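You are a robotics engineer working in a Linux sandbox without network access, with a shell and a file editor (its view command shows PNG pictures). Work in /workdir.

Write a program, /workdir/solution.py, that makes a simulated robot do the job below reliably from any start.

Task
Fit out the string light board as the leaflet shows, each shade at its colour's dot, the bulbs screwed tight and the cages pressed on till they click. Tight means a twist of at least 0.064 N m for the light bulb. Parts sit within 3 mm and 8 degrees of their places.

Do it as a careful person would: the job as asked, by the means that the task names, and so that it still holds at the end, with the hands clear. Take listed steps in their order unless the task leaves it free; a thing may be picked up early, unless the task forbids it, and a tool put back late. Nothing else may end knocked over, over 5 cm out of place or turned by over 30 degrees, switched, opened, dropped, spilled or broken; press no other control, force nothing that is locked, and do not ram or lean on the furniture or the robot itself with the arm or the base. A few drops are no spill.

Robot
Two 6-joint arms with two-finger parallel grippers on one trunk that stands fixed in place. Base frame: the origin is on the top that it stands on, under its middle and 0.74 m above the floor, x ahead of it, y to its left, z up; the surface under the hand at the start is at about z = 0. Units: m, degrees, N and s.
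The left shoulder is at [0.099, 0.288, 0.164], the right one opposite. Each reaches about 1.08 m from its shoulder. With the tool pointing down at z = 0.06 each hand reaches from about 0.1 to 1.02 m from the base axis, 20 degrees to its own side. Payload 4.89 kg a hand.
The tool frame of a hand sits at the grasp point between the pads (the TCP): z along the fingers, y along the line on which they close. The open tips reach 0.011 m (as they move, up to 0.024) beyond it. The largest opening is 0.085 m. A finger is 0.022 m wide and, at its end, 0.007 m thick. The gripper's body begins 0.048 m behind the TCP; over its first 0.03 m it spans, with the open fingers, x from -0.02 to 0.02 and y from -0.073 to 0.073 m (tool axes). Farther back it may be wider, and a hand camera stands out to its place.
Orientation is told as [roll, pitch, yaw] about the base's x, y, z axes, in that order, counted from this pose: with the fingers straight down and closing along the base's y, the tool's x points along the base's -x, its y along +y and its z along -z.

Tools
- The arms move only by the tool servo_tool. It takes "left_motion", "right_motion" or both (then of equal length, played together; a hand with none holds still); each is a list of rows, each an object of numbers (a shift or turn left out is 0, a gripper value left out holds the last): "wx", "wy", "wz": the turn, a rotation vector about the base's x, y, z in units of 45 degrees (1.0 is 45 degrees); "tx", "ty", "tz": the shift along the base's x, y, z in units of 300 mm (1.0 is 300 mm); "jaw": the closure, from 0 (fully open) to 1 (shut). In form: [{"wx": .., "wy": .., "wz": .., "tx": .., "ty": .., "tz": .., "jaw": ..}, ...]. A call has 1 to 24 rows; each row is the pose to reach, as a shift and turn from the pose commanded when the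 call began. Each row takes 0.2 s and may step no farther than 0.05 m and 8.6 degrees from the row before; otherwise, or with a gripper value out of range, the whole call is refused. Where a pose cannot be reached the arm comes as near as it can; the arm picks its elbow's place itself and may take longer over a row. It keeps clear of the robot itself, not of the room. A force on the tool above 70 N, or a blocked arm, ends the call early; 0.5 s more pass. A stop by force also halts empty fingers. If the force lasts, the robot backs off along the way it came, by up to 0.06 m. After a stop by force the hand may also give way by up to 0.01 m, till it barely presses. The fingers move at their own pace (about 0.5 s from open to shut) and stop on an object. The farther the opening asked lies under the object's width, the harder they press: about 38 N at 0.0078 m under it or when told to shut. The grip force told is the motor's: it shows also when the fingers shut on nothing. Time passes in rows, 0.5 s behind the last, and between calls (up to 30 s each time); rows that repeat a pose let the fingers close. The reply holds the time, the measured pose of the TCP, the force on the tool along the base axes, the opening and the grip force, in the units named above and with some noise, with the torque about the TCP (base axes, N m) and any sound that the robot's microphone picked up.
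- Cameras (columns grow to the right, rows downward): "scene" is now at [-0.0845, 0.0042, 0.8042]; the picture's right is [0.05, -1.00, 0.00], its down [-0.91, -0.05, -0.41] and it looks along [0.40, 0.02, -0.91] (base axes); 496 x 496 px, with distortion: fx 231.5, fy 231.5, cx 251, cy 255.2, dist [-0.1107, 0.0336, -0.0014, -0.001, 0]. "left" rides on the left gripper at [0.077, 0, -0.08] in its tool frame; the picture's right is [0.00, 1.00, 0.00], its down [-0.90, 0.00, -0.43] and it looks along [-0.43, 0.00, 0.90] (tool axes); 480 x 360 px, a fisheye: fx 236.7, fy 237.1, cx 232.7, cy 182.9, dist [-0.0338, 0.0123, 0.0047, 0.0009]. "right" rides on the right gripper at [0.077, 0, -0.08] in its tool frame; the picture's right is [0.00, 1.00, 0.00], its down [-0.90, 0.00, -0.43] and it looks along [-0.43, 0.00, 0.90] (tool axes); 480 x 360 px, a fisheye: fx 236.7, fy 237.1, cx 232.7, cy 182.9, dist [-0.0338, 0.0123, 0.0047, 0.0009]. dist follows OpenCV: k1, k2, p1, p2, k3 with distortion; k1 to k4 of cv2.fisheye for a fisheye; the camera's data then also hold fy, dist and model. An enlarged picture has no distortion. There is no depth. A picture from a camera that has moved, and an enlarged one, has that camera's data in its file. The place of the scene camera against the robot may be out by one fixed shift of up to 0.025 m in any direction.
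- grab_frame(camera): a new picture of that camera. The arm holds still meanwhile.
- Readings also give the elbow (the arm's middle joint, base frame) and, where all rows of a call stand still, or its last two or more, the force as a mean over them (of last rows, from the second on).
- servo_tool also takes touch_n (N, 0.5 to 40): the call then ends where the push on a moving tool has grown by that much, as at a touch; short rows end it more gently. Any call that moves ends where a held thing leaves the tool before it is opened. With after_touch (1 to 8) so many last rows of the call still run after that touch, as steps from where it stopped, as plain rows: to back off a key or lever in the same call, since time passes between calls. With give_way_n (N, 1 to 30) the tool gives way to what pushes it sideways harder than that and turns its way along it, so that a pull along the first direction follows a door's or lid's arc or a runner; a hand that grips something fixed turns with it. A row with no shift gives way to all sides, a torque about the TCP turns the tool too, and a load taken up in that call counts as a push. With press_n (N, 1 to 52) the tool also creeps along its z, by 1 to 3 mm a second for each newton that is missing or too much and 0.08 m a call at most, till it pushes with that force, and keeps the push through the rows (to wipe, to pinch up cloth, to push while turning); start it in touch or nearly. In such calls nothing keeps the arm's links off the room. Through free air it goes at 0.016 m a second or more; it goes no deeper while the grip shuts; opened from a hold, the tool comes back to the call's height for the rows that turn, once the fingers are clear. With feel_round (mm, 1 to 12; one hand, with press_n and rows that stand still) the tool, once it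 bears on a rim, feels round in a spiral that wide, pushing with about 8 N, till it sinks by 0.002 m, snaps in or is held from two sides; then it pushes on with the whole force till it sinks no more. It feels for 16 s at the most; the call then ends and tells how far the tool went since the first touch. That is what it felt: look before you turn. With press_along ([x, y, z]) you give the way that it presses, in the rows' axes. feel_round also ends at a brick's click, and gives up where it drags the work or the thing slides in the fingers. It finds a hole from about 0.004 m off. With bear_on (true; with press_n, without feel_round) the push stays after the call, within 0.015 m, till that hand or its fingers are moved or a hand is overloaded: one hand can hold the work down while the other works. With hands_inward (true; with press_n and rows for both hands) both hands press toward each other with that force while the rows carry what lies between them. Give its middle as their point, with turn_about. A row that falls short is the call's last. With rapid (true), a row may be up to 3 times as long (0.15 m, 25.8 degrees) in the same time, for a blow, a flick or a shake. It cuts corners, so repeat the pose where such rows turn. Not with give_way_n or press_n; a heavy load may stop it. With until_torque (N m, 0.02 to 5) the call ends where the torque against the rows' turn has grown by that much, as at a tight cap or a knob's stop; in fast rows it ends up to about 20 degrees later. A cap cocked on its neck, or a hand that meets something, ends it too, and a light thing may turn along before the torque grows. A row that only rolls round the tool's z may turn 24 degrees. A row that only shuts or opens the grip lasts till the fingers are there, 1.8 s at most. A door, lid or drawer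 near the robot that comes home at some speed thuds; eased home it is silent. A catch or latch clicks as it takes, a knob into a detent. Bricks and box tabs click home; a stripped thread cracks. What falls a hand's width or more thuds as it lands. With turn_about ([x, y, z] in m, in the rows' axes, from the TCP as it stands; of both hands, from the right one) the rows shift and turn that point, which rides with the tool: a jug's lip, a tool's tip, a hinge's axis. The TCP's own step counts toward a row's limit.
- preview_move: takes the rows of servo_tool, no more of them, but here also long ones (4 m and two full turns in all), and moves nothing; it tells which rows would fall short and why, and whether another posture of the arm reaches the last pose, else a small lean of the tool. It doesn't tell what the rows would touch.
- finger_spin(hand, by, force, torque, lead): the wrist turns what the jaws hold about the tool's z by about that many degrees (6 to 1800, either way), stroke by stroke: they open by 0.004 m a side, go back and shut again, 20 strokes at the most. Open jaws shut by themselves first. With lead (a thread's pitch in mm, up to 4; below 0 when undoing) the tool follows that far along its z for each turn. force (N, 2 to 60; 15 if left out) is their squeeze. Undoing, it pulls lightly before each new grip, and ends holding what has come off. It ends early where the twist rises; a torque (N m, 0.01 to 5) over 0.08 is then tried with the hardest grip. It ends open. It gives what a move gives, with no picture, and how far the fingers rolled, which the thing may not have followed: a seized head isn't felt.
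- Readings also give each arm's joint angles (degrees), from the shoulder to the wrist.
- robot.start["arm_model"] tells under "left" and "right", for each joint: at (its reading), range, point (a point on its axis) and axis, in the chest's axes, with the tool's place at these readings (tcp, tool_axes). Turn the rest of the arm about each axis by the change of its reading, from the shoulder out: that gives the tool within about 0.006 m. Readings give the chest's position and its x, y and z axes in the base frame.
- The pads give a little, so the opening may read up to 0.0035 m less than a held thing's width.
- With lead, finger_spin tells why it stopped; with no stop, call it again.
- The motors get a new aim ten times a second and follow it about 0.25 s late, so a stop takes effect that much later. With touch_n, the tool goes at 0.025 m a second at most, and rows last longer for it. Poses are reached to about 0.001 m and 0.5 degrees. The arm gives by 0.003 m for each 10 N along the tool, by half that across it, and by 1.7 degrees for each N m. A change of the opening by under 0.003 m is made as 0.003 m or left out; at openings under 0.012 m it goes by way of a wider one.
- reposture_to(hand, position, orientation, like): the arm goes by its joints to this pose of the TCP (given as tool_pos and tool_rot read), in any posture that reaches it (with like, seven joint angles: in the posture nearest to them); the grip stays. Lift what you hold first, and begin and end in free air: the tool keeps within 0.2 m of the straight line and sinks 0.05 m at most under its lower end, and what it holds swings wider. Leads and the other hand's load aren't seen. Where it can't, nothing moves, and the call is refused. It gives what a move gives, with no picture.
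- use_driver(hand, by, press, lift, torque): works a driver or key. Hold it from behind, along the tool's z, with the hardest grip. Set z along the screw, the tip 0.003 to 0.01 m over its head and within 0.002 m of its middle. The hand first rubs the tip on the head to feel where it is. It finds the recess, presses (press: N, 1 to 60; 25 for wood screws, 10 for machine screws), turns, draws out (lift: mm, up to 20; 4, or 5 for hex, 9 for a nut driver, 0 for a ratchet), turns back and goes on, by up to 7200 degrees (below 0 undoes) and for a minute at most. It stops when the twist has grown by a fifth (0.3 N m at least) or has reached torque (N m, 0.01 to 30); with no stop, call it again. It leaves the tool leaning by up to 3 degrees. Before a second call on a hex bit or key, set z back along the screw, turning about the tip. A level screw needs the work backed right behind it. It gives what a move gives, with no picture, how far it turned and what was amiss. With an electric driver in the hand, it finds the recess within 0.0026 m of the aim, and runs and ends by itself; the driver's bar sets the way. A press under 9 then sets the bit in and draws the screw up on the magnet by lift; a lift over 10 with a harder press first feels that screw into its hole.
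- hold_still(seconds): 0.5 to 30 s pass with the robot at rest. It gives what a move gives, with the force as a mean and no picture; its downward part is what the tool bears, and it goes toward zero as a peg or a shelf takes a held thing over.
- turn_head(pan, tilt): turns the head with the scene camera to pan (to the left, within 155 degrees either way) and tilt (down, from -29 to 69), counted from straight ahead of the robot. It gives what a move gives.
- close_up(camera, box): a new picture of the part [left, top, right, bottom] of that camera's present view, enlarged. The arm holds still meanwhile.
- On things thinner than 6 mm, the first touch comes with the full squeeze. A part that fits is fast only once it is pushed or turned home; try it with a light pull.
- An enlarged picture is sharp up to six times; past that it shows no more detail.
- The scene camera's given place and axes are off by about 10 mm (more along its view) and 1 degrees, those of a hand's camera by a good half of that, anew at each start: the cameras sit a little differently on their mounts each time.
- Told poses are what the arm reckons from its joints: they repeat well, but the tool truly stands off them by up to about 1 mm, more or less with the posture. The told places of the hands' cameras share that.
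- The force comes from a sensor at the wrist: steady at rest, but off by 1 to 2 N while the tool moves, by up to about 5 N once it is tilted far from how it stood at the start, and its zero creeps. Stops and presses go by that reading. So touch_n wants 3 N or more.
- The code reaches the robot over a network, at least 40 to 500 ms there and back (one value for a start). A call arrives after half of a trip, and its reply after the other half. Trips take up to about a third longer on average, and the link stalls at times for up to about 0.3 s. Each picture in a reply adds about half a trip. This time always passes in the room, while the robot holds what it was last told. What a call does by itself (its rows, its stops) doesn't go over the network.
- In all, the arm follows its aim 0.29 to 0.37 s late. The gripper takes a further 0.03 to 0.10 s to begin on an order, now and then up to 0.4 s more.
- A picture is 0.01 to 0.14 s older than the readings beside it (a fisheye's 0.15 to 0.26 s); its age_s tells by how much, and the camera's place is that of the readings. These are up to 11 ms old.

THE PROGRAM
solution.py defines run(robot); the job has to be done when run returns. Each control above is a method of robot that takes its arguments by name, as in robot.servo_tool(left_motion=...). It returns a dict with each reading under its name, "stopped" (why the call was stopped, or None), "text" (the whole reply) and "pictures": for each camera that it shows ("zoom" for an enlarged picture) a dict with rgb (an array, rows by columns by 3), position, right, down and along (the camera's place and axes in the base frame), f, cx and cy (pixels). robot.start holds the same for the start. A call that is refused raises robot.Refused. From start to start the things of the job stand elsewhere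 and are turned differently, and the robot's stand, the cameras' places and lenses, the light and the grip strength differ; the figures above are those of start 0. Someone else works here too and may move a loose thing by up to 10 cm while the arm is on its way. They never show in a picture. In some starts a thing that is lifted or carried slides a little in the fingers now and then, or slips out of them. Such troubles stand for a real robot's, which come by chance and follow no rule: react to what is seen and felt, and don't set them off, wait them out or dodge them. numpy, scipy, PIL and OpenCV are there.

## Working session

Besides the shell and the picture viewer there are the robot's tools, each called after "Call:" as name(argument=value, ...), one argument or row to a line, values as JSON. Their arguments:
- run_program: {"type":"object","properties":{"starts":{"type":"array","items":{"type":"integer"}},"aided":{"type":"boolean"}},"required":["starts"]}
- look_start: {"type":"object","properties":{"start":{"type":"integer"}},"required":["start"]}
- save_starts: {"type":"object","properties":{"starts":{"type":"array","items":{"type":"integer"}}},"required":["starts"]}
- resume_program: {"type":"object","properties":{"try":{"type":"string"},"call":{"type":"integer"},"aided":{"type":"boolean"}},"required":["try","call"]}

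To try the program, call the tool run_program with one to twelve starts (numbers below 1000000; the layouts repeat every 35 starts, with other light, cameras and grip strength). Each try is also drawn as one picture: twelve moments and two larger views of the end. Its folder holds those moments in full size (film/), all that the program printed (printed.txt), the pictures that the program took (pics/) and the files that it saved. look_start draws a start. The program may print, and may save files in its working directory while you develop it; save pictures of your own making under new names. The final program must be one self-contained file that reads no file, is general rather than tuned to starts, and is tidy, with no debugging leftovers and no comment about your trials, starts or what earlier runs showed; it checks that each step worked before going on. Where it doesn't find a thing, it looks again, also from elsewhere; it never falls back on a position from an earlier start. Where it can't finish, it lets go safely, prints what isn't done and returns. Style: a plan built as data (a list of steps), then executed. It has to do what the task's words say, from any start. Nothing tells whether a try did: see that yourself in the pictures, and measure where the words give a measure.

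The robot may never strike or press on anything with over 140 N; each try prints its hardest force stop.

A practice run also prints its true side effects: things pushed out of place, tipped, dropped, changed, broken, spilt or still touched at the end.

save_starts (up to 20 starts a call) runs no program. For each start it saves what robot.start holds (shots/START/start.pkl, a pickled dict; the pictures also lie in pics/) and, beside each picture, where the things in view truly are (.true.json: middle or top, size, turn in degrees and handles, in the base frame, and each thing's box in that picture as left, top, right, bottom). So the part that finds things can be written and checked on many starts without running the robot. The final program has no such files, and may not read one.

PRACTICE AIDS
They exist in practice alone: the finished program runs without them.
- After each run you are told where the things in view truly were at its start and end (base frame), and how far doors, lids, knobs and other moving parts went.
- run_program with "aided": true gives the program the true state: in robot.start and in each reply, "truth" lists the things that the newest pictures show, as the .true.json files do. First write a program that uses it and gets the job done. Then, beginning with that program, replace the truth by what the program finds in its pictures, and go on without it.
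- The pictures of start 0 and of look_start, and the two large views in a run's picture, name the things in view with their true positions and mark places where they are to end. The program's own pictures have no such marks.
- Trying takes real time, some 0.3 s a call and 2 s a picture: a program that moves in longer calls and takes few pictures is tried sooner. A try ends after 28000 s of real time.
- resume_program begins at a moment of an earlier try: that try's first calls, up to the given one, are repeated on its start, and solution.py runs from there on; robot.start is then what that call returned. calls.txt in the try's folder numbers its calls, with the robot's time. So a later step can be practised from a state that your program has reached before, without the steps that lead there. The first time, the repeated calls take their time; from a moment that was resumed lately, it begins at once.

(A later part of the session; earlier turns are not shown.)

```bash
cd /workdir && cat build.sh && wc -l src/*.py && cat src/a_base.py src/b_arm.py
```

```text
#!/bin/bash
# build.sh [final] | [stop N] | [resume RUN STEP [STOP]]
cd /workdir
cat src/*.py > solution.py
[ "$1" = final ] && exit 0
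cat dev/harness.py >> solution.py
[ "$1" = stop ] && echo "STOP_AT = $2" >> solution.py
if [ "$1" = resume ]; then python3 - "$2" "$3" "${4:-99}" <<'P'
import sys,pickle,base64
n,b=pickle.load(open(f'/workdir/runs/{sys.argv[1]}/meta.pkl','rb'))['states'][int(sys.argv[2])]
open('/workdir/solution.py','a').write(f"RESUME = ({sys.argv[2]}, {n}, {base64.b64encode(b)!r})\nSTOP_AT = {sys.argv[3]}\n"); print('call',n)
P
fi
python3 -c "
import os; os.chdir('/tmp'); exec(compile(open('/workdir/solution.py').read(),'s','exec'))"
  104 src/a_base.py
  150 src/b_arm.py
  263 src/c_view.py
  321 src/d_find.py
  229 src/e_rig.py
  284 src/f_bench.py
  497 src/g_job.py
 1848 total
"""Fits out the string light board: rings, shades, bulbs and cages, in the leaflet's order.

Everything is found with the two hand cameras, which are first calibrated on the board's dots.
Each part is looked at before it is taken, once more in the fingers over its socket, and again
when it has been let go. A part that lies on its side is passed to the other hand, which takes it
from its top. Poses are 4 x 4 matrices in the base frame; lengths are in metres.
"""
import re
from collections import namedtuple
from contextlib import suppress
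from dataclasses import dataclass

import cv2
import numpy as np
from scipy.optimize import least_squares
from scipy.spatial.transform import Rotation

COLOURS = ("red", "yellow", "green", "blue", "pink")
UP = np.array([0.0, 0.0, 1.0])


class Setback(Exception):
    """A move or a step did not work out; the step may be tried again."""


# ---------------------------------------------------------------- poses

def unit(v):
    v = np.asarray(v, float)
    return v / np.maximum(np.linalg.norm(v, axis=-1, keepdims=True), 1e-12)


def dot(a, b):
    return np.sum(a * b, axis=-1)


def heading(degrees):
    return np.array([np.cos(np.radians(degrees)), np.sin(np.radians(degrees)), 0.0])


def angle_between(a, b):
    return np.degrees(np.arccos(np.clip(dot(unit(a), unit(b)), -1, 1)))


def shift(x=0.0, y=0.0, z=0.0):
    pose = np.eye(4)
    pose[:3, 3] = x, y, z
    return pose


def turn(x=0.0, y=0.0, z=0.0):
    """The rotation whose rotation vector is given in degrees."""
    pose = np.eye(4)
    pose[:3, :3] = cv2.Rodrigues(np.radians([x, y, z]))[0]
    return pose


def frame(origin, z, x=None):
    """The pose with this origin and z axis whose x axis is nearest to x."""
    z = unit(z)
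    if x is None:
        x = np.eye(3)[0 if abs(z[0]) < 0.9 else 1]
    x = unit(x - dot(x, z) * z)
    pose = np.eye(4)
    pose[:3] = np.column_stack([x, np.cross(z, x), z, origin])
    return pose


def inverse(pose):
    back = np.eye(4)
    back[:3, :3] = pose[:3, :3].T
    back[:3, 3] = -pose[:3, 3] @ pose[:3, :3]
    return back


def carry(pose, points):
    """Points of a pose's own frame in the frame around it; pose may be a stack of poses."""
    return points @ np.swapaxes(pose[..., :3, :3], -1, -2) + (pose[:3, 3] if pose.ndim == 2 else pose[:, None, :3, 3])


def turn_between(a, b):
    """The rotation vector, in degrees and base axes, that leads from pose a to pose b."""
    return np.degrees(Rotation.from_matrix(b[..., :3, :3] @ np.swapaxes(a[..., :3, :3], -1, -2)).as_rotvec())


def blend(a, b, share):
    pose = turn(*turn_between(a, b) * share) @ a
    pose[:3, 3] = a[:3, 3] + share * (b[:3, 3] - a[:3, 3])
    return pose


def near(a, b, metres, degrees):
    return np.linalg.norm(a[:3, 3] - b[:3, 3]) < metres and np.linalg.norm(turn_between(a, b)) < degrees


def raised(pose, height):
    return shift(z=max(0.0, height - pose[2, 3])) @ pose


def hand_pose(position, yaw=0.0, tilt=0.0):
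    """Fingers down; at yaw 0 the camera is on the robot's side, and a tilt lifts it over the fingers."""
    return shift(*position) @ turn(z=yaw) @ turn(y=180 + tilt)


# ---------------------------------------------------------------- the robot's body and its surroundings

Solid = namedtuple("Solid", "pose half radius")    # a box of half sizes, grown sideways by a radius

JOINT_LOW = np.array([-160, -88, 8, -58, 25, -168])
JOINT_HIGH = np.array([160, 105, 163, 265, 155, 168])
TIGHTEST_ELBOW = 156
ARM_FEET = [Solid(shift(0.06, y, 0.1), (0, 0, 0.1), 0.085) for y in (0.42, -0.42)]
HEAD_POST = [
    Solid(shift(0, 0, 0.04), (0, 0, 0.04), 0.046),
    Solid(shift(0.01, 0, 0.09), (0.064, 0.028, 0.012), 0),
    Solid(frame((-0.06, 0, 0.45), (-0.19, 0, 1)), (0, 0, 0.36), 0.022),
]


def distances(points, solids):
    """How far each point is from the nearest of the solids; below zero inside one."""
    nearest = np.full(points.shape[:-1], 1.0)
    for pose, half, radius in solids:
        over = np.abs((points - pose[:3, 3]) @ pose[:3, :3]) - half
        x, y, z = over[..., 0], over[..., 1], over[..., 2]
        side = np.hypot(np.maximum(x, 0), np.maximum(y, 0)) + np.minimum(np.maximum(x, y), 0) - radius
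        gap = np.hypot(np.maximum(side, 0), np.maximum(z, 0)) + np.minimum(np.maximum(side, z), 0)
        nearest = np.minimum(nearest, gap)
    return nearest


def gap_to(balls, solids):
    """For each set of balls (rows of x, y, z, radius), the smallest gap to any of the solids."""
    return (distances(balls[..., :3], solids) - balls[..., 3]).min(axis=-1)


def gap_between(balls, others):
    """For each set of balls, the smallest gap to any of the other balls."""
    a, b = balls[..., :3], others[..., :3]
    apart = np.sqrt(np.abs(dot(a, a)[..., :, None] + dot(b, b)[..., None, :] - 2 * a @ np.swapaxes(b, -1, -2)))
    return (apart - balls[..., :, None, 3] - others[..., None, :, 3]).min(axis=(-1, -2))


def moved_balls(poses, balls):
    centres = carry(poses, balls[:, :3])
    return np.concatenate([centres, np.broadcast_to(balls[:, 3:], centres.shape[:-1] + (1,))], axis=-1)


def tip_reach(opening):
    """How far the finger tips stand beyond the TCP at an opening."""
    return float(np.interp(opening, (0, 0.017, 0.033, 0.043, 0.051, 0.058, 0.068, 0.085),
                           (0.024, 0.0241, 0.0232, 0.0221, 0.0208, 0.0193, 0.0166, 0.011)))


def finger_balls(opening):
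    tip, inner = tip_reach(opening), opening / 2
    one = [(x, inner + 0.0038, tip - back, 0.0038) for x in (-0.0075, 0, 0.0075) for back in (0.0038, 0.012)]
    one += [(x, inner + 0.006, tip - back, 0.006) for x in (-0.0055, 0.0055) for back in (0.022, 0.033)]
    one += [(x, inner + out, tip - back, 0.010)
            for x in (-0.009, 0.009) for out, back in ((0.01, 0.047), (0.022, 0.052))]
    one += [(0, (inner + 0.076) / 2, (tip - 0.137) / 2, 0.017), (0, 0.054, -0.085, 0.019)]
    return np.array([(x, side * y, z, r) for side in (-1, 1) for x, y, z, r in one])


PALM_BALLS = np.array(
    [(0, y, -0.069, 0.021) for y in (-0.022, 0, 0.022)]
    + [(0, 0, z, 0.041) for z in (-0.115, -0.145, -0.175, -0.205)]
    + [(-0.04, y, -0.097, 0.019) for y in (-0.008, 0.008)]    # the box opposite the camera
    + [(0.079, 0, -0.095, 0.026), (0.05, 0, -0.11, 0.022)])


def gripper_balls(opening):
    return np.concatenate([finger_balls(opening), PALM_BALLS])


class Arm:
    """One arm's kinematics, worked out as for the left one and mirrored for the right."""

    LINKS = ((0, 1, 3, 0.075), (1, 2, 3, 0.06), (2, 3, 10, 0.052), (3, 4, 3, 0.058),
             (4, 5, 10, 0.041), (5, 6, 3, 0.043), (6, 7, 3, 0.043))
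    NEAR_BASE = 16    # so many of the balls make up the foot, the shoulder and the upper arm

    def __init__(self, side):
        self.side = side
        self.mirror = np.array([1.0, side, 1.0])
        self.base = np.array([0.06, 0.42, 0.164])

    def wrist(self, position, z):
        """The wrist's centre, the arm plane's axes and the fifth joint's axis, all mirrored to the left."""
        centre = position - 0.242 * z
        out = centre - self.base
        span = np.maximum(np.hypot(out[..., 0], out[..., 1]), 1e-6)
        bearing = np.arctan2(out[..., 1], out[..., 0]) + np.arcsin(np.minimum(0.134 / span, 1))
        ahead = np.stack([np.cos(bearing), np.sin(bearing), 0 * bearing], axis=-1)
        across = np.cross(UP, ahead)
        return centre, span, bearing, ahead, across, unit(np.cross(z, across))

    def posture(self, poses):
        """For tool poses: the six joint angles, whether the arm can take them, and the arm's balls."""
        x, z, position = (poses[:, :3, k] * self.mirror for k in (0, 2, 3))
        centre, span, bearing, ahead, across, axis = self.wrist(position, z)
        crook = centre - 0.1 * axis
        reach, rise = dot(crook - self.base, ahead), crook[:, 2] - self.base[2]
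        bend = np.arccos(np.clip((reach ** 2 + rise ** 2 - 0.425 ** 2 - 0.392 ** 2) / (2 * 0.425 * 0.392), -1, 1))
        lean = np.arctan2(reach, rise) - np.arctan2(0.392 * np.sin(bend), 0.425 + 0.392 * np.cos(bend))
        pitch = np.arctan2(-axis[:, 2], dot(axis, ahead))
        joints = np.degrees(np.column_stack([
            -bearing, lean, bend, lean + bend - pitch, np.arccos(np.clip(-dot(z, across), -1, 1)),
            np.arctan2(dot(x, np.cross(z, axis)), -dot(x, axis))]))
        able = ((joints > JOINT_LOW) & (joints < JOINT_HIGH)).all(axis=1) & (span > 0.16) & (reach > 0.03)
        shoulder = self.base - 0.138 * across
        elbow = shoulder + 0.425 * (np.sin(lean)[:, None] * ahead + np.cos(lean)[:, None] * UP)
        ends = [self.base * (1, 1, 0) + 0 * ahead, self.base + 0 * ahead, shoulder, elbow, elbow + 0.131 * across,
                crook + 0.127 * across, crook, centre]
        ends = np.array(ends) * self.mirror
        balls = [np.column_stack([ends[a] + (ends[b] - ends[a]) * k / count, np.full(len(poses), radius)])
                 for a, b, count, radius in self.LINKS for k in range(1, count + 1)]
        return joints, able, np.stack(balls, axis=1)

    def roll(self, pose):
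        return self.posture(pose[None])[0][0, 5]

    def clockwise_room(self, pose):
        """How many degrees the wrist can still turn a screw in."""
        return JOINT_HIGH[5] - 4 + self.side * self.roll(pose)

    def sided(self, pose):
        """A pose given for the left hand, as it is for this one."""
        flip = np.diag([*self.mirror, 1])
        return flip @ pose @ flip

    def leg(self, start, goal, swing=False):
        """Close-set poses from start to goal, straight or swinging round the arm's base."""
        rolls = np.radians([self.roll(start), self.roll(goal)])
        a, b = start[:3, 3] * self.mirror, goal[:3, 3] * self.mirror
        count = 2 + int(max(np.linalg.norm(b - a) / 0.006, angle_between(start[:3, 2], goal[:3, 2]) / 2,
                            np.degrees(abs(rolls[1] - rolls[0])) / 3))
        share = np.linspace(0, 1, count)[:, None]
        position = a + share * (b - a)
        if swing:
            first, last = (complex(*(p - self.base)[:2]) for p in (a, b))
            around = (abs(first) + share * (abs(last) - abs(first))) * np.exp(
                1j * (np.angle(first) + share * (np.angle(last) - np.angle(first))))
            position[:, :2] = self.base[:2] + np.column_stack([around.real, around.imag])
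        z = unit(start[:3, 2] + share * (goal[:3, 2] - start[:3, 2])) * self.mirror
        axis = self.wrist(position, z)[-1]
        roll = rolls[0] + share * (rolls[1] - rolls[0])
        x = -np.cos(roll) * axis + np.sin(roll) * np.cross(z, axis)
        x, z, position = x * self.mirror, z * self.mirror, position * self.mirror
        poses = np.tile(np.eye(4), (count, 1, 1))
        poses[:, :3] = np.stack([x, np.cross(z, x), z, position], axis=-1)
        return poses
```

```bash
cd /workdir && cat src/e_rig.py src/f_bench.py
```

```text
# ---------------------------------------------------------------- moving the hands

ROOM_MARGIN = 0.014    # kept from things on the way
LOAD_MARGIN = 0.03     # the same with a part, which may swing in the fingers
BODY_MARGIN = 0.012    # kept from the robot itself
FULL_OPENING = 0.085
# Out to the sides there may be other people's things as tall as the leaflet; the grippers pass above them.
SIDELINES = [Solid(shift(0, y), (2, 0.5, 0.29), 0) for y in (1, -1)]


class Hand:
    """A hand's readings, what it was last told, and what it holds."""

    def __init__(self, name, side, start):
        self.name, self.arm = name, Arm(side)
        self.read(start)
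        self.aim = self.pose
        self.opening = min(self.width, FULL_OPENING)
        self.camera = Camera(start["pictures"][name], self.pose)
        self.load = None     # the shape of the part in the fingers
        self.grasp = None    # that part's pose in the tool frame

    def read(self, reply):
        self.pose = shift(*reply[self.name + "_tool_pos"])
        self.pose[:3, :3] = Rotation.from_euler("xyz", reply[self.name + "_tool_rot"], degrees=True).as_matrix()
        self.pose = self.pose @ turn(y=180)
        self.width = reply[self.name + "_grip_width"]
        self.squeeze = reply[self.name + "_gripper_force"]
        self.twist = reply[self.name + "_wrist_torque"][2]

    def holds(self):
        return self.squeeze > 0.8 and self.width > 0.007

    def balls(self):
        """The gripper and its load as balls in the tool frame."""
        load = [] if self.load is None else [moved_balls(self.grasp, self.load.balls)]
        return np.concatenate([gripper_balls(self.opening)] + load)

    def body(self, pose=None):
        """The arm and the gripper as two sets of balls in the base frame."""
        pose = self.aim if pose is None else pose
        return self.arm.posture(pose[None])[2][0], moved_balls(pose, gripper_balls(self.opening))


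def servo_row(start, pose):
    values = np.r_[turn_between(start, pose) / 45, (pose[:3, 3] - start[:3, 3]) / 0.3]
    return dict(zip(("wx", "wy", "wz", "tx", "ty", "tz"), map(float, values)))


def thin_out(poses, step, degrees=8.0):
    """As few of the poses as keep each row's shift and turn within the limits."""
    kept, last = [], poses[0]
    for before, pose in zip(poses, poses[1:]):
        if not near(last, pose, step, degrees):
            kept.append(before)
            last = before
    return kept + [poses[-1]]


def ways_between(arm, start, goal):
    """Ways to try, the lowest first; each leg comes with how fast the room must widen from the way's ends."""
    yield [(arm.leg(start, goal), 0.3)]
    for height in (0.10, 0.125, 0.15, 0.18, 0.22, 0.27, 0.33, 0.40):
        a, b = raised(start, height), raised(goal, height)
        rise, sink = (arm.leg(start, a), 0), (arm.leg(b, goal), 0)
        for swing in (False, True):
            yield [rise, (arm.leg(a, b, swing), 0.3), sink]
        midway = (a[:3, 3] + b[:3, 3]) / 2
        for x, y, swing in ((0.34, midway[1], False), (0.24, midway[1], False), (0.44, 0.3 * arm.side, True)):
            via = hand_pose((x, y, midway[2]))
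            yield [rise, (arm.leg(a, via, swing), 0.3), (arm.leg(via, b, swing), 0.3), sink]
    for height in (0.125, 0.18, 0.27):    # at the end of its reach, an arm can rise only on a slant
        a, b = raised(start, height), raised(goal, height)
        yield [(arm.leg(start, b), 0.3), (arm.leg(b, goal), 0)]
        yield [(arm.leg(start, a), 0), (arm.leg(a, goal), 0.3)]


class Rig:
    """The robot: plans clear ways for the hands and sends the rows."""

    def __init__(self, robot):
        self.robot = robot
        self.hands = (Hand("left", 1, robot.start), Hand("right", -1, robot.start))
        self.heard = ""

    def other(self, hand):
        return self.hands[hand is self.hands[0]]

    def call(self, tool, **arguments):
        try:
            reply = getattr(self.robot, tool)(**arguments)
        except self.robot.Refused as refusal:
            raise Setback(f"{tool} was refused: {refusal}") from refusal
        if "left_tool_pos" in reply:
            for hand in self.hands:
                hand.read(reply)
        self.heard += " " + str(reply.get("heard") or "")
        return reply

    def clearance(self, hand, poses, solids, balls=None, other_pose=None):
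        """For each pose the gaps to the solids and to the robot itself; the latter is -1 where it is out of reach.

        The robot shuns its own arms from some way off, and the gaps are lessened by that much.
        """
        joints, able, arm = hand.arm.posture(poses)
        tool = moved_balls(poses, hand.balls() if balls is None else balls)
        moving = np.concatenate([arm[:, 6:], tool], axis=1)
        other_arm, other_tool = self.other(hand).body(other_pose)
        body = np.minimum.reduce([
            0.002 * (TIGHTEST_ELBOW - joints[:, 2]),
            gap_to(moving, HEAD_POST),
            gap_between(np.concatenate([arm[:, 3:], tool], axis=1), other_arm) - 0.03,
            gap_between(arm[:, 3:], other_tool) - 0.03,
            gap_between(tool, other_tool) + 0.006,
            gap_between(np.concatenate([arm[:, -4:], tool], axis=1), arm[:, :Arm.NEAR_BASE]) - 0.022,
            gap_between(moved_balls(poses, PALM_BALLS[-2:]), arm[:, Arm.NEAR_BASE:-6])])
        return gap_to(moving, solids), np.where(able, body, -1.0)

    def route(self, hand, goal, solids, balls=None, other_pose=None):
        """The legs of the lowest clear way from the hand's aim to the goal, or None."""
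        def gaps(poses):
            aside = gap_to(moved_balls(poses, hand.balls()), SIDELINES)
            return np.array([*self.clearance(hand, poses, solids, balls, other_pose), aside])

        def clear(poses, margins, ramp):
            """Close to its ends, a way need have no more room than they have."""
            for some in (poses[k::3] for k in range(min(3, len(poses)))):
                least = [ends[:, k:k + 1] + ramp * np.linalg.norm(some[:, :3, 3] - end[:3, 3], axis=1)
                         for k, end in enumerate((start, goal))]
                if (gaps(some) < np.minimum(np.minimum(*least), margins)).any():
                    return False
            return True

        start = hand.aim
        ends = gaps(np.stack([start, goal])) - 0.001
        if ends[0, 1] < -0.004 or ends[1, 1] < -0.5:
            return None
        ample = [] if hand.load is None else [(LOAD_MARGIN, BODY_MARGIN, 0)]
        for margins in np.array([*ample, (ROOM_MARGIN, BODY_MARGIN, 0), (0.005, 0, 0)])[..., None]:
            for legs in ways_between(hand.arm, start, goal):
                if all(clear(poses, margins, ramp) for poses, ramp in legs):
                    return [poses for poses, _ in legs if not np.allclose(poses[0], poses[-1], atol=1e-4)]
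        return None

    def follow(self, hand, poses, opening=None, **options):
        """Takes the hand through the poses, one row each; tells whether a touch or a twist ended the move."""
        poses = list(poses)
        jaw = {} if opening is None else {"jaw": float(np.clip(1 - opening / FULL_OPENING, 0, 1))}
        hand.opening = hand.opening if opening is None else float(opening)
        while poses:
            count = next((k + 1 for k, pose in enumerate(poses[:23]) if not near(hand.aim, pose, np.inf, 150)), 24)
            rows = [{**servo_row(hand.aim, pose), **jaw} for pose in poses[:count]]
            stopped = self.call("servo_tool", **{hand.name + "_motion": rows}, **options)["stopped"] or ""
            if not stopped and near(hand.pose, poses[len(rows) - 1], 0.012, 6):
                hand.aim, poses = poses[len(rows) - 1], poses[count:]
                continue
            hand.aim = hand.pose
            if "asked" in stopped:
                return True
            if "left the tool" not in stopped or (hand.load is not None and not hand.holds()):
                raise Setback(stopped or f"the {hand.name} arm fell short")
            poses = poses[int(re.search(r"row (\d+)", stopped)[1]) - 1:]    # the squeeze only eased; nothing was lost
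        return False

    def feel_round(self, hand):
        """Presses lightly downward and feels round for a way in."""
        self.call("servo_tool", **{hand.name + "_motion": [{}] * 3}, press_n=6, press_along=[0, 0, -1], feel_round=4)
        hand.aim = hand.pose

    def slide(self, hand, goal, step=0.015, degrees=8, rest=0, **options):
        """A straight move, with so many rows of rest at its end."""
        count = int(max(np.linalg.norm(goal[:3, 3] - hand.aim[:3, 3]) / step,
                        np.linalg.norm(turn_between(hand.aim, goal)) / degrees)) + 1
        poses = [blend(hand.aim, goal, (k + 1) / count) for k in range(count)]
        touched = self.follow(hand, poses + [goal] * rest, **options)
        if rest:
            hand.aim = hand.pose
        return touched

    def home_in(self, hand, goal):
        """Works off the play of the joints, till the hand's readings are at the goal."""
        for _ in range(3):
            self.slide(hand, goal, rest=1)
            if near(hand.pose, goal, 0.0006, 1):
                return

    def travel(self, hand, goal, solids, opening=None):
        """Brings the hand to the goal by a clear way and lets it come to rest."""
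        if near(hand.aim, goal, 0.002, 1) and opening in (None, hand.opening):
            return
        balls = None if opening is None else gripper_balls(max(opening, hand.opening))
        legs = self.route(hand, goal, solids, balls)
        if legs is None:
            raise Setback(f"no clear way for the {hand.name} hand")
        step = 0.048 if hand.load is None else 0.035
        self.follow(hand, [pose for leg in legs for pose in thin_out(leg, step) + [leg[-1]]] + [goal], opening)
        hand.aim = hand.pose

    def roll(self, hand, degrees, pace=23, lead=0.0, **options):
        """Turns the hand clockwise about its own axis, going ahead by the lead with each full turn."""
        angles = np.linspace(0, degrees, int(abs(degrees) / pace) + 2)[1:]
        return self.follow(hand, [hand.aim @ turn(z=a) @ shift(z=lead * a / 360) for a in angles], **options)

    def grip(self, hand, opening):
        self.follow(hand, [hand.aim] * 3, opening)

    def mean_twist(self, hand):
        """The torque about the upright at the wrist, as the mean of a few readings."""
        readings = [hand.twist]
        for _ in range(3):
            self.call("hold_still", seconds=0.5)
            readings.append(hand.twist)
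        return np.mean(readings)

    def blockers(self, hand):
        """The robot's own parts that may stand in the way of this hand's camera."""
        fingers = np.concatenate([finger_balls(hand.width), PALM_BALLS[:3]])
        return np.concatenate([hand.body(hand.pose)[0][:-6], moved_balls(hand.pose, fingers), *self.other(hand).body()])

    def picture(self, hand, points=None):
        """The hand camera's whole view, or a close-up of the part of it that shows the points."""
        if points is None:
            picture = self.call("grab_frame", camera=hand.name)["pictures"][hand.name]
        else:
            box = hand.camera.box_around(hand.pose, points)
            picture = self.call("close_up", camera=hand.name, box=box)["pictures"]["zoom"]
        return View(picture, hand.camera, hand.pose, self.blockers(hand))


# ---------------------------------------------------------------- what is where

# The height of a part's middle when it has been put on its socket, and of the top that it is lowered over.
SEAT_HEIGHT = {"ring": 0.049, "shade": 0.0617, "bulb": 0.088, "cage": 0.096}
ENTRY_HEIGHT = {"ring": 0.061, "shade": 0.061, "bulb": 0.0705, "cage": 0.117}
# The height at which a part counts as put on, and the leeway; a bulb may be anywhere in its thread.
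SEATED = {"ring": (0.049, 0.002), "shade": (0.0617, 0.002), "bulb": (0.085, 0.007), "cage": (0.0955, 0.003)}
TIGHT_HEIGHT = 0.080     # of a bulb that is screwed home
COCKED_HEIGHT = 0.058    # of a ring that hangs cocked on the neck
STOCK = {RING: 5, BULB: 5, CAGE: 5, **dict.fromkeys(SHADES.values(), 1)}


@dataclass(eq=False)
class Part:
    shape: Shape
    pose: np.ndarray


class Bench:
    """The things on the table, as they were last seen."""

    def __init__(self):
        self.board = self.tray = self.leaflet = None
        self.loose, self.clutter = [], []
        self.fitted = {}       # (shape, socket): the height of that part's middle
        self.not_there = []    # parts that a close look didn't bear out
        self.mishaps = []      # poses of a hand taking a part that were followed by a setback
        self.stale = True

    def seat(self, socket, height):
        return self.board @ shift(0, SOCKET_Y[socket], height)

    def fitted_parts(self):
        return [Part(shape, self.seat(socket, height)) for (shape, socket), height in self.fitted.items()]

    def loose_parts(self, shape):
        return [part for part in self.loose if part.shape is shape]

    def socket_under(self, part):
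        """The socket that a loose part lies on, or None."""
        x, y, z = carry(inverse(self.board), part.pose[:3, 3])
        return next((k for k in range(5) if np.hypot(x, y - SOCKET_Y[k]) < 0.015 and z > 0.045), None)

    def missing(self, shape):
        return STOCK[shape] - sum(part.shape is shape for part in self.loose + self.fitted_parts())

    def bounds(self):
        return [TABLE, wall_at(NEAREST_WALL if self.leaflet is None else self.leaflet[0, 3] + LEAFLET_TO_WALL)]

    def things(self, but=None):
        """Everything on the table as solids."""
        if self.leaflet is None:
            return []
        parts = [part.shape.solid(part.pose) for part in self.loose + self.fitted_parts() if part is not but]
        return (placed(self.board, [PLANK, SWITCH_BOX] + SOCKETS) + placed(self.tray, [TRAY])
                + placed(self.leaflet, LEAFLET) + parts + self.clutter)

    def solids(self):
        return self.things() + self.bounds()

    def cover(self):
        """Balls that enclose the sockets and what is fitted on them."""
        return np.concatenate([moved_balls(self.board, SOCKET_COVER)]
                              + [moved_balls(part.pose, part.shape.cover) for part in self.fitted_parts()])

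    def find_board(self, views):
        views = best_views(views, np.array([*TABLE_CENTRE, 0]), 6) or views
        score, board = find_flat(views, BOARD_BLOTS, (0.16, 0.27)) if views else (0, None)
        if score < 0.12:
            raise Setback("the board is not to be seen")
        self.board = board

    def find_fixtures(self, views):
        """Finds the board, then the tray and the leaflet behind it."""
        self.find_board(views)
        behind = best_views(views, self.board[:3, 3] + (0.1, 0, 0), 4) or views
        self.tray = find_flat(behind, TRAY_BLOTS, (0.11, 0.17), self.board[:2, 3] + (0.13, 0), (0.07, 0.2))[1]
        self.leaflet = find_flat(behind, LEAFLET_BLOTS, (0.08, 0.26), self.board[:2, 3] + (0.22, 0), (0.12, 0.22))[1]

    def find_loose(self, views, anyhow):
        """Finds all parts that are still to be fitted, and whatever else is about."""
        for view in views:
            view.blockers = np.concatenate([view.blockers, self.cover()])
        self.tray = fit_tray(best_views(views, self.tray[:3, 3], 4), self.tray, 0.012)
        ignore = ARM_FEET + HEAD_POST[:1] + placed(self.leaflet, [Solid(shift(0.2), (0.2, 0.212, 0.3), 0)])
        self.loose = [part for part in self.loose if self.socket_under(part) is not None and part not in self.not_there]
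        self.clutter = []
        for shape in STOCK:
            if self.missing(shape):
                found = [(score + self.likelihood(shape, pose), pose)
                         for score, pose in find_parts(views, shape, ignore, anyhow)]
                for score, pose in sorted(found, key=lambda item: -item[0]):
                    others = [part.shape.solid(part.pose) for part in self.loose_parts(shape)]
                    apart = (gap_to(moved_balls(pose, shape.balls), others) > -0.008
                             and distances(pose[:3, 3], others) > 0.009)
                    if score > 0.25 and self.missing(shape) and apart:
                        self.loose.append(Part(shape, pose))
        self.clutter = find_clutter(views, self.things() + self.bounds()[1:] + ignore + HEAD_POST)
        self.stale = False

    def likelihood(self, shape, pose):
        """What speaks for or against a part being at a pose, apart from its looks."""
        tray = placed(self.tray, [TRAY])
        doubt = 0.15 * sum(part.shape is shape and near(part.pose, pose, 0.025, np.inf) for part in self.not_there)
        if shape is BULB and pose[2, 2] > 0.95:
            return (0.15 if distances(pose[:3, 3] * (1, 1, 0) + 0.013 * UP, tray) < -0.008 else -0.3) - doubt
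        sunk = gap_to(moved_balls(pose, shape.balls), tray + placed(self.board, [PLANK])) < -0.007
        return -0.3 * sunk - 0.08 * (abs(pose[2, 2]) > 0.1 and pose[2, 2] < 0.95) - doubt


# ---------------------------------------------------------------- ways to take a part

HOVER = 0.065    # how far back from a grasp the hand stops to look
PARKS = [hand_pose((0.12, 0.85, 0.38), 60), hand_pose((0.46, 0.62, 0.38)), hand_pose((-0.16, 0.84, 0.38), 100)]
RESTING_LEANS = {"ring": (0, 180), "shade": (0,), "bulb": (90,), "cage": (0, 90)}
OFFER_SPOTS = [(0.20, 0, 0.11), (0.23, 0, 0.14), (0.27, 0, 0.17), (0.30, 0, 0.22)]

# grasp: the part's pose in the tool frame; width: the part's there; closed: the opening to ask for.
# A hold that costs MAKESHIFT or more serves only to move the part to where it can be taken better.
MAKESHIFT = 0.9
ANY_TILT = range(30, 181, 15)
Hold = namedtuple("Hold", "grasp width closed cost")
Pick = namedtuple("Pick", "merit gap hand part hold tool opening park")


def holds(width, closed, at, depth, tilts, cost=0.0, corner=0.0, signs=(1, -1)):
    """Holds that put the point so far along the part's axis at this depth between the pads.

    A tilt of 0 is from the part's top, one of 90 from its side; with a plus sign, the top points to the camera's
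    side. With a corner, tilted fingers take the part that far off their middle, where their tips reach lowest.
    """
    return [Hold(shift(-corner * np.sign(np.tan(np.radians(tilt))), 0, depth) @ turn(y=180 - tilt) @ shift(z=-at),
                 width, closed, cost) for tilt in {sign * tilt for tilt in tilts for sign in signs}]


HOLDS = {
    "ring": [*holds(0.036, 0.022, -0.0027, 0.0239, [0]),
             *holds(0.036, 0.022, -0.0027, 0.0239, [15, 30], 0.3, 0.008),
             *holds(0.036, 0.022, -0.002, 0.0239, [40, 50], MAKESHIFT, 0.009),
             *holds(0.036, 0.022, 0, 0.012, [70, 90], MAKESHIFT)],
    "shade": [*holds(0.058, 0.0527, -0.0052, 0.0197, [0]),
              *holds(0.058, 0.0527, -0.0065, 0.0197, [15, 30], 0.2, 0.008),
              *holds(0.058, 0.0527, -0.004, 0.0197, [40, 50], MAKESHIFT, 0.008),
              *holds(0.058, 0.0527, 0, 0.008, [70, 90, 110], MAKESHIFT),
              *holds(0.058, 0.0527, 0.004, 0.0197, [138], MAKESHIFT, 0.008, signs=[1])],
    "bulb": [*holds(0.037, 0.033, 0, 0.024, [0]),
             *holds(0.029, 0.023, -0.019, 0.0075, [75, 90, 105], 0.3),
             *holds(0.029, 0.023, -0.019, 0.017, [90], 0.5),
             *holds(0.013, 0.007, -0.033, 0.012, [90], 0.45),
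             *holds(0.037, 0.032, 0.012, 0.014, ANY_TILT, MAKESHIFT),
             *holds(0.037, 0.032, 0.022, 0.014, [90], MAKESHIFT),
             *(Hold(shift(z=0.003) @ turn(x=end), 0.074, 0.070, MAKESHIFT + 0.2) for end in (90, -90))],   # end to end
    "cage": [*holds(0.051, 0.045, 0, 0.022, [0]),
             *holds(0.051, 0.045, -0.028, 0.004, [75, 90, 105], 0.3),
             *holds(0.051, 0.045, -0.019, 0.004, [90], 0.5),
             *holds(0.051, 0.045, 0.010, 0.008, ANY_TILT, MAKESHIFT)],
}


def centred(grasp):
    """A grasp as the closed fingers leave it: midway between them, its axis along their line or square to it."""
    middle, axis = grasp[:3, 3] * (1, 0, 1), grasp[:3, 2]
    if abs(axis[1]) > 0.7:
        return frame(middle, axis * (0, 1, 0))
    return frame(middle, axis * (1, 0, 1), np.cross((0, 1, 0), axis))


def fit_to_place(hand):
    """Whether the part is held enough from its top to be put on a socket."""
    return angle_between(hand.grasp[:3, 2], -UP) < 36


def approach(tool, length=HOVER):
    return np.array([tool @ shift(z=-back) for back in np.linspace(0, length, 4)])


def pick_options(bench, hand, part):
    """The ways in which this hand can reach the part, rated by the room that they leave round the gripper."""
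    centre = part.pose[:3, 3]
    solids = [solid for solid in bench.things(part) + HEAD_POST + ARM_FEET if distances(centre, [solid]) < 0.2]
    own = frame(centre, part.pose[:3, 2], UP if abs(part.pose[2, 2]) < 0.9 else hand.aim[:3, 0])
    spins = np.array([own @ turn(z=spin) for spin in range(0, 360, 10)])
    urgent = distances(centre * (1, 1, 0), placed(bench.board, [PLANK])) < 0.035    # it gets harder as the board fills
    for hold in HOLDS[part.shape.kind]:
        tools = spins @ inverse(hold.grasp)
        tools = tools[tools[:, 2, 2] < -0.62]
        if not len(tools):
            continue
        tips = box_corners((-0.011, 0.011), np.array([-1, 1]) * (hold.width / 2 + 0.012), (tip_reach(hold.closed),))
        too_low = np.maximum(0.0013 - carry(tools, tips)[..., 2].min(axis=1), 0) / -tools[:, 2, 2]
        tools[:, :3, 3] -= too_low[:, None] * tools[:, :3, 2]
        merit = (2 * urgent - hold.cost - 60 * too_low - 0.006 * angle_between(tools[:, :3, 2], -UP)
                 - 0.0015 * np.linalg.norm(turn_between(hand.aim, tools), axis=1)
                 - 0.4 * max(0, -hand.arm.side * centre[1]) - 0.15 * np.linalg.norm(hand.aim[:3, 3] - centre))
        for failed in bench.mishaps:
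            alike = (np.abs(tools[:, :3, 1] @ failed[:3, 1]) > 0.92) & (tools[:, :3, 2] @ failed[:3, 2] > 0.98)
            merit -= 0.4 * alike * (np.linalg.norm(tools[:, :3, 3] - failed[:3, 3], axis=1) < 0.008)
        able = hand.arm.posture(tools)[1] & (too_low < 0.5 * min(part.shape.half_length, part.shape.radius))
        ways = np.array([approach(tool) for tool in tools]).reshape(-1, 4, 4)
        for play, cost in ((0.018, 0), (0.011, 0.15), (0.006, 0.4)):
            opening = min(hold.width + play, FULL_OPENING)
            gaps = gap_to(moved_balls(ways, gripper_balls(opening)), solids).reshape(-1, 4)
            gap = gaps.min(axis=1)
            rated = merit - cost + 180 * np.minimum(gap, 0.005) + 20 * np.minimum(gap, 0.02)
            for k in np.flatnonzero(able & (gaps[:, -1] > 0.003)):
                yield Pick(rated[k], gap[k], hand, part, hold, tools[k], opening, None)


def choose_pick(rig, bench, parts, hands):
    """The best way to take one of the parts, with a place for the other hand meanwhile."""
    options = sorted((pick for part in parts for hand in hands for pick in pick_options(bench, hand, part)),
                     key=lambda pick: -pick.merit)
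    best = None
    for pick in options:
        if best and best.merit >= pick.merit - 0.02:
            break
        hand, other, balls = pick.hand, rig.other(pick.hand), gripper_balls(pick.opening)
        for park in map(other.arm.sided, PARKS):
            room, body = rig.clearance(hand, approach(pick.tool), bench.bounds(), balls, park)
            merit = pick.merit - 30 * max(BODY_MARGIN - body.min(), 0) - 0.02 * (not near(park, other.aim, 0.01, 5))
            if (room.min() > 0 and body.min() > 0.002 and (best is None or merit > best.merit)
                    and rig.route(hand, pick.tool @ shift(z=-HOVER), bench.solids(), balls, park) is not None):
                best = pick._replace(merit=merit, park=park)
    if best is None:
        raise Setback(f"no way to take a {parts[0].shape.kind}")
    return best


def offer_options(giver):
    """Turns of the giving hand that point its part's top at the other hand, both leaning alike; best first."""
    side, options = giver.arm.side, []
    for lean in (30, 45, 60, 75, 90):
        for swing in (0, -25, 25):
            wanted = (turn(z=swing) @ turn(x=side * lean))[:3, 2]
            for roll in range(0, 360, 15):
                tool = turn(z=swing) @ turn(x=-side * lean) @ hand_pose((0, 0, 0), roll)
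                options.append((angle_between((tool @ giver.grasp)[:3, 2], wanted) + 0.3 * abs(swing), tool))
    return [tool for cost, tool in sorted(options, key=lambda item: item[0]) if cost < 40]


def choose_offer(rig, bench, giver, opening):
    """Where the giver is to hold its part, and where the other hand then takes it from the top."""
    taker, solids, options = rig.other(giver), bench.solids(), offer_options(giver)
    top = inverse(HOLDS[giver.load.kind][0].grasp)
    for spot in OFFER_SPOTS:
        for tool in options:
            offer = shift(*(spot - (tool @ giver.grasp)[:3, 3])) @ tool
            room, body = rig.clearance(giver, approach(offer), solids)
            if room.min() < ROOM_MARGIN or body.min() < BODY_MARGIN:
                continue
            takes = [offer @ giver.grasp @ turn(z=spin) @ top for spin in range(0, 360, 30)]
            ways = np.concatenate([approach(take) for take in takes])
            room, body = rig.clearance(taker, ways, solids, gripper_balls(opening), offer)
            gaps = np.minimum(room - 0.003, body).reshape(-1, 4).min(axis=1)
            if gaps.max() > 0.011 and rig.route(giver, offer, solids) is not None:
                return offer, takes[gaps.argmax()]
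    raise Setback("no way to pass the part to the other hand")


def choose_spot(rig, bench, hand):
    """The pose of the hand that sets its part on a free spot before the board, as nearly at rest as may be."""
    solids, rests = bench.solids(), RESTING_LEANS[hand.load.kind]
    spots = grid((0.21, 0), (0.06, 0.21), 0.03, 0.02).reshape(-1, 3)
    room = np.minimum(distances(spots, bench.things() + HEAD_POST + ARM_FEET), 0.08)
    appeal = 300 * room - 20 * np.linalg.norm(spots - hand.aim[:3, 3], axis=1)
    options = []
    for tilt in range(-75, 76, 15):
        for yaw in range(0, 360, 45):
            tool = hand_pose((0, 0, 0), yaw, tilt)
            part, balls = tool @ hand.grasp, moved_balls(tool, hand.balls())
            lows = balls[:, 2] - balls[:, 3]
            drop = lows[-len(hand.load.balls):].min() - lows.min()
            cost = min(abs(angle_between(part[:3, 2], UP) - lean) for lean in rests) + 0.2 * abs(tilt) + 1500 * drop
            for k in np.argsort(-appeal)[:12]:
                there = shift(*(spots[k, :2] - part[:2, 3]), 0.001 - lows.min()) @ tool
                options.append((cost - appeal[k] + 0.05 * abs(hand.arm.roll(there) - hand.arm.roll(hand.aim)), there))
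    for _, tool in sorted(options, key=lambda item: item[0]):
        above = shift(z=0.04) @ tool
        ways = np.concatenate([[above], approach(tool, 0.03)])
        if (min(map(np.min, rig.clearance(hand, ways, bench.things() + bench.bounds()[1:]))) > 0.008
                and rig.clearance(hand, ways, [TABLE])[0].min() > 0 and rig.route(hand, above, solids) is not None):
            return tool
    raise Setback("no free spot to put the part down")
```

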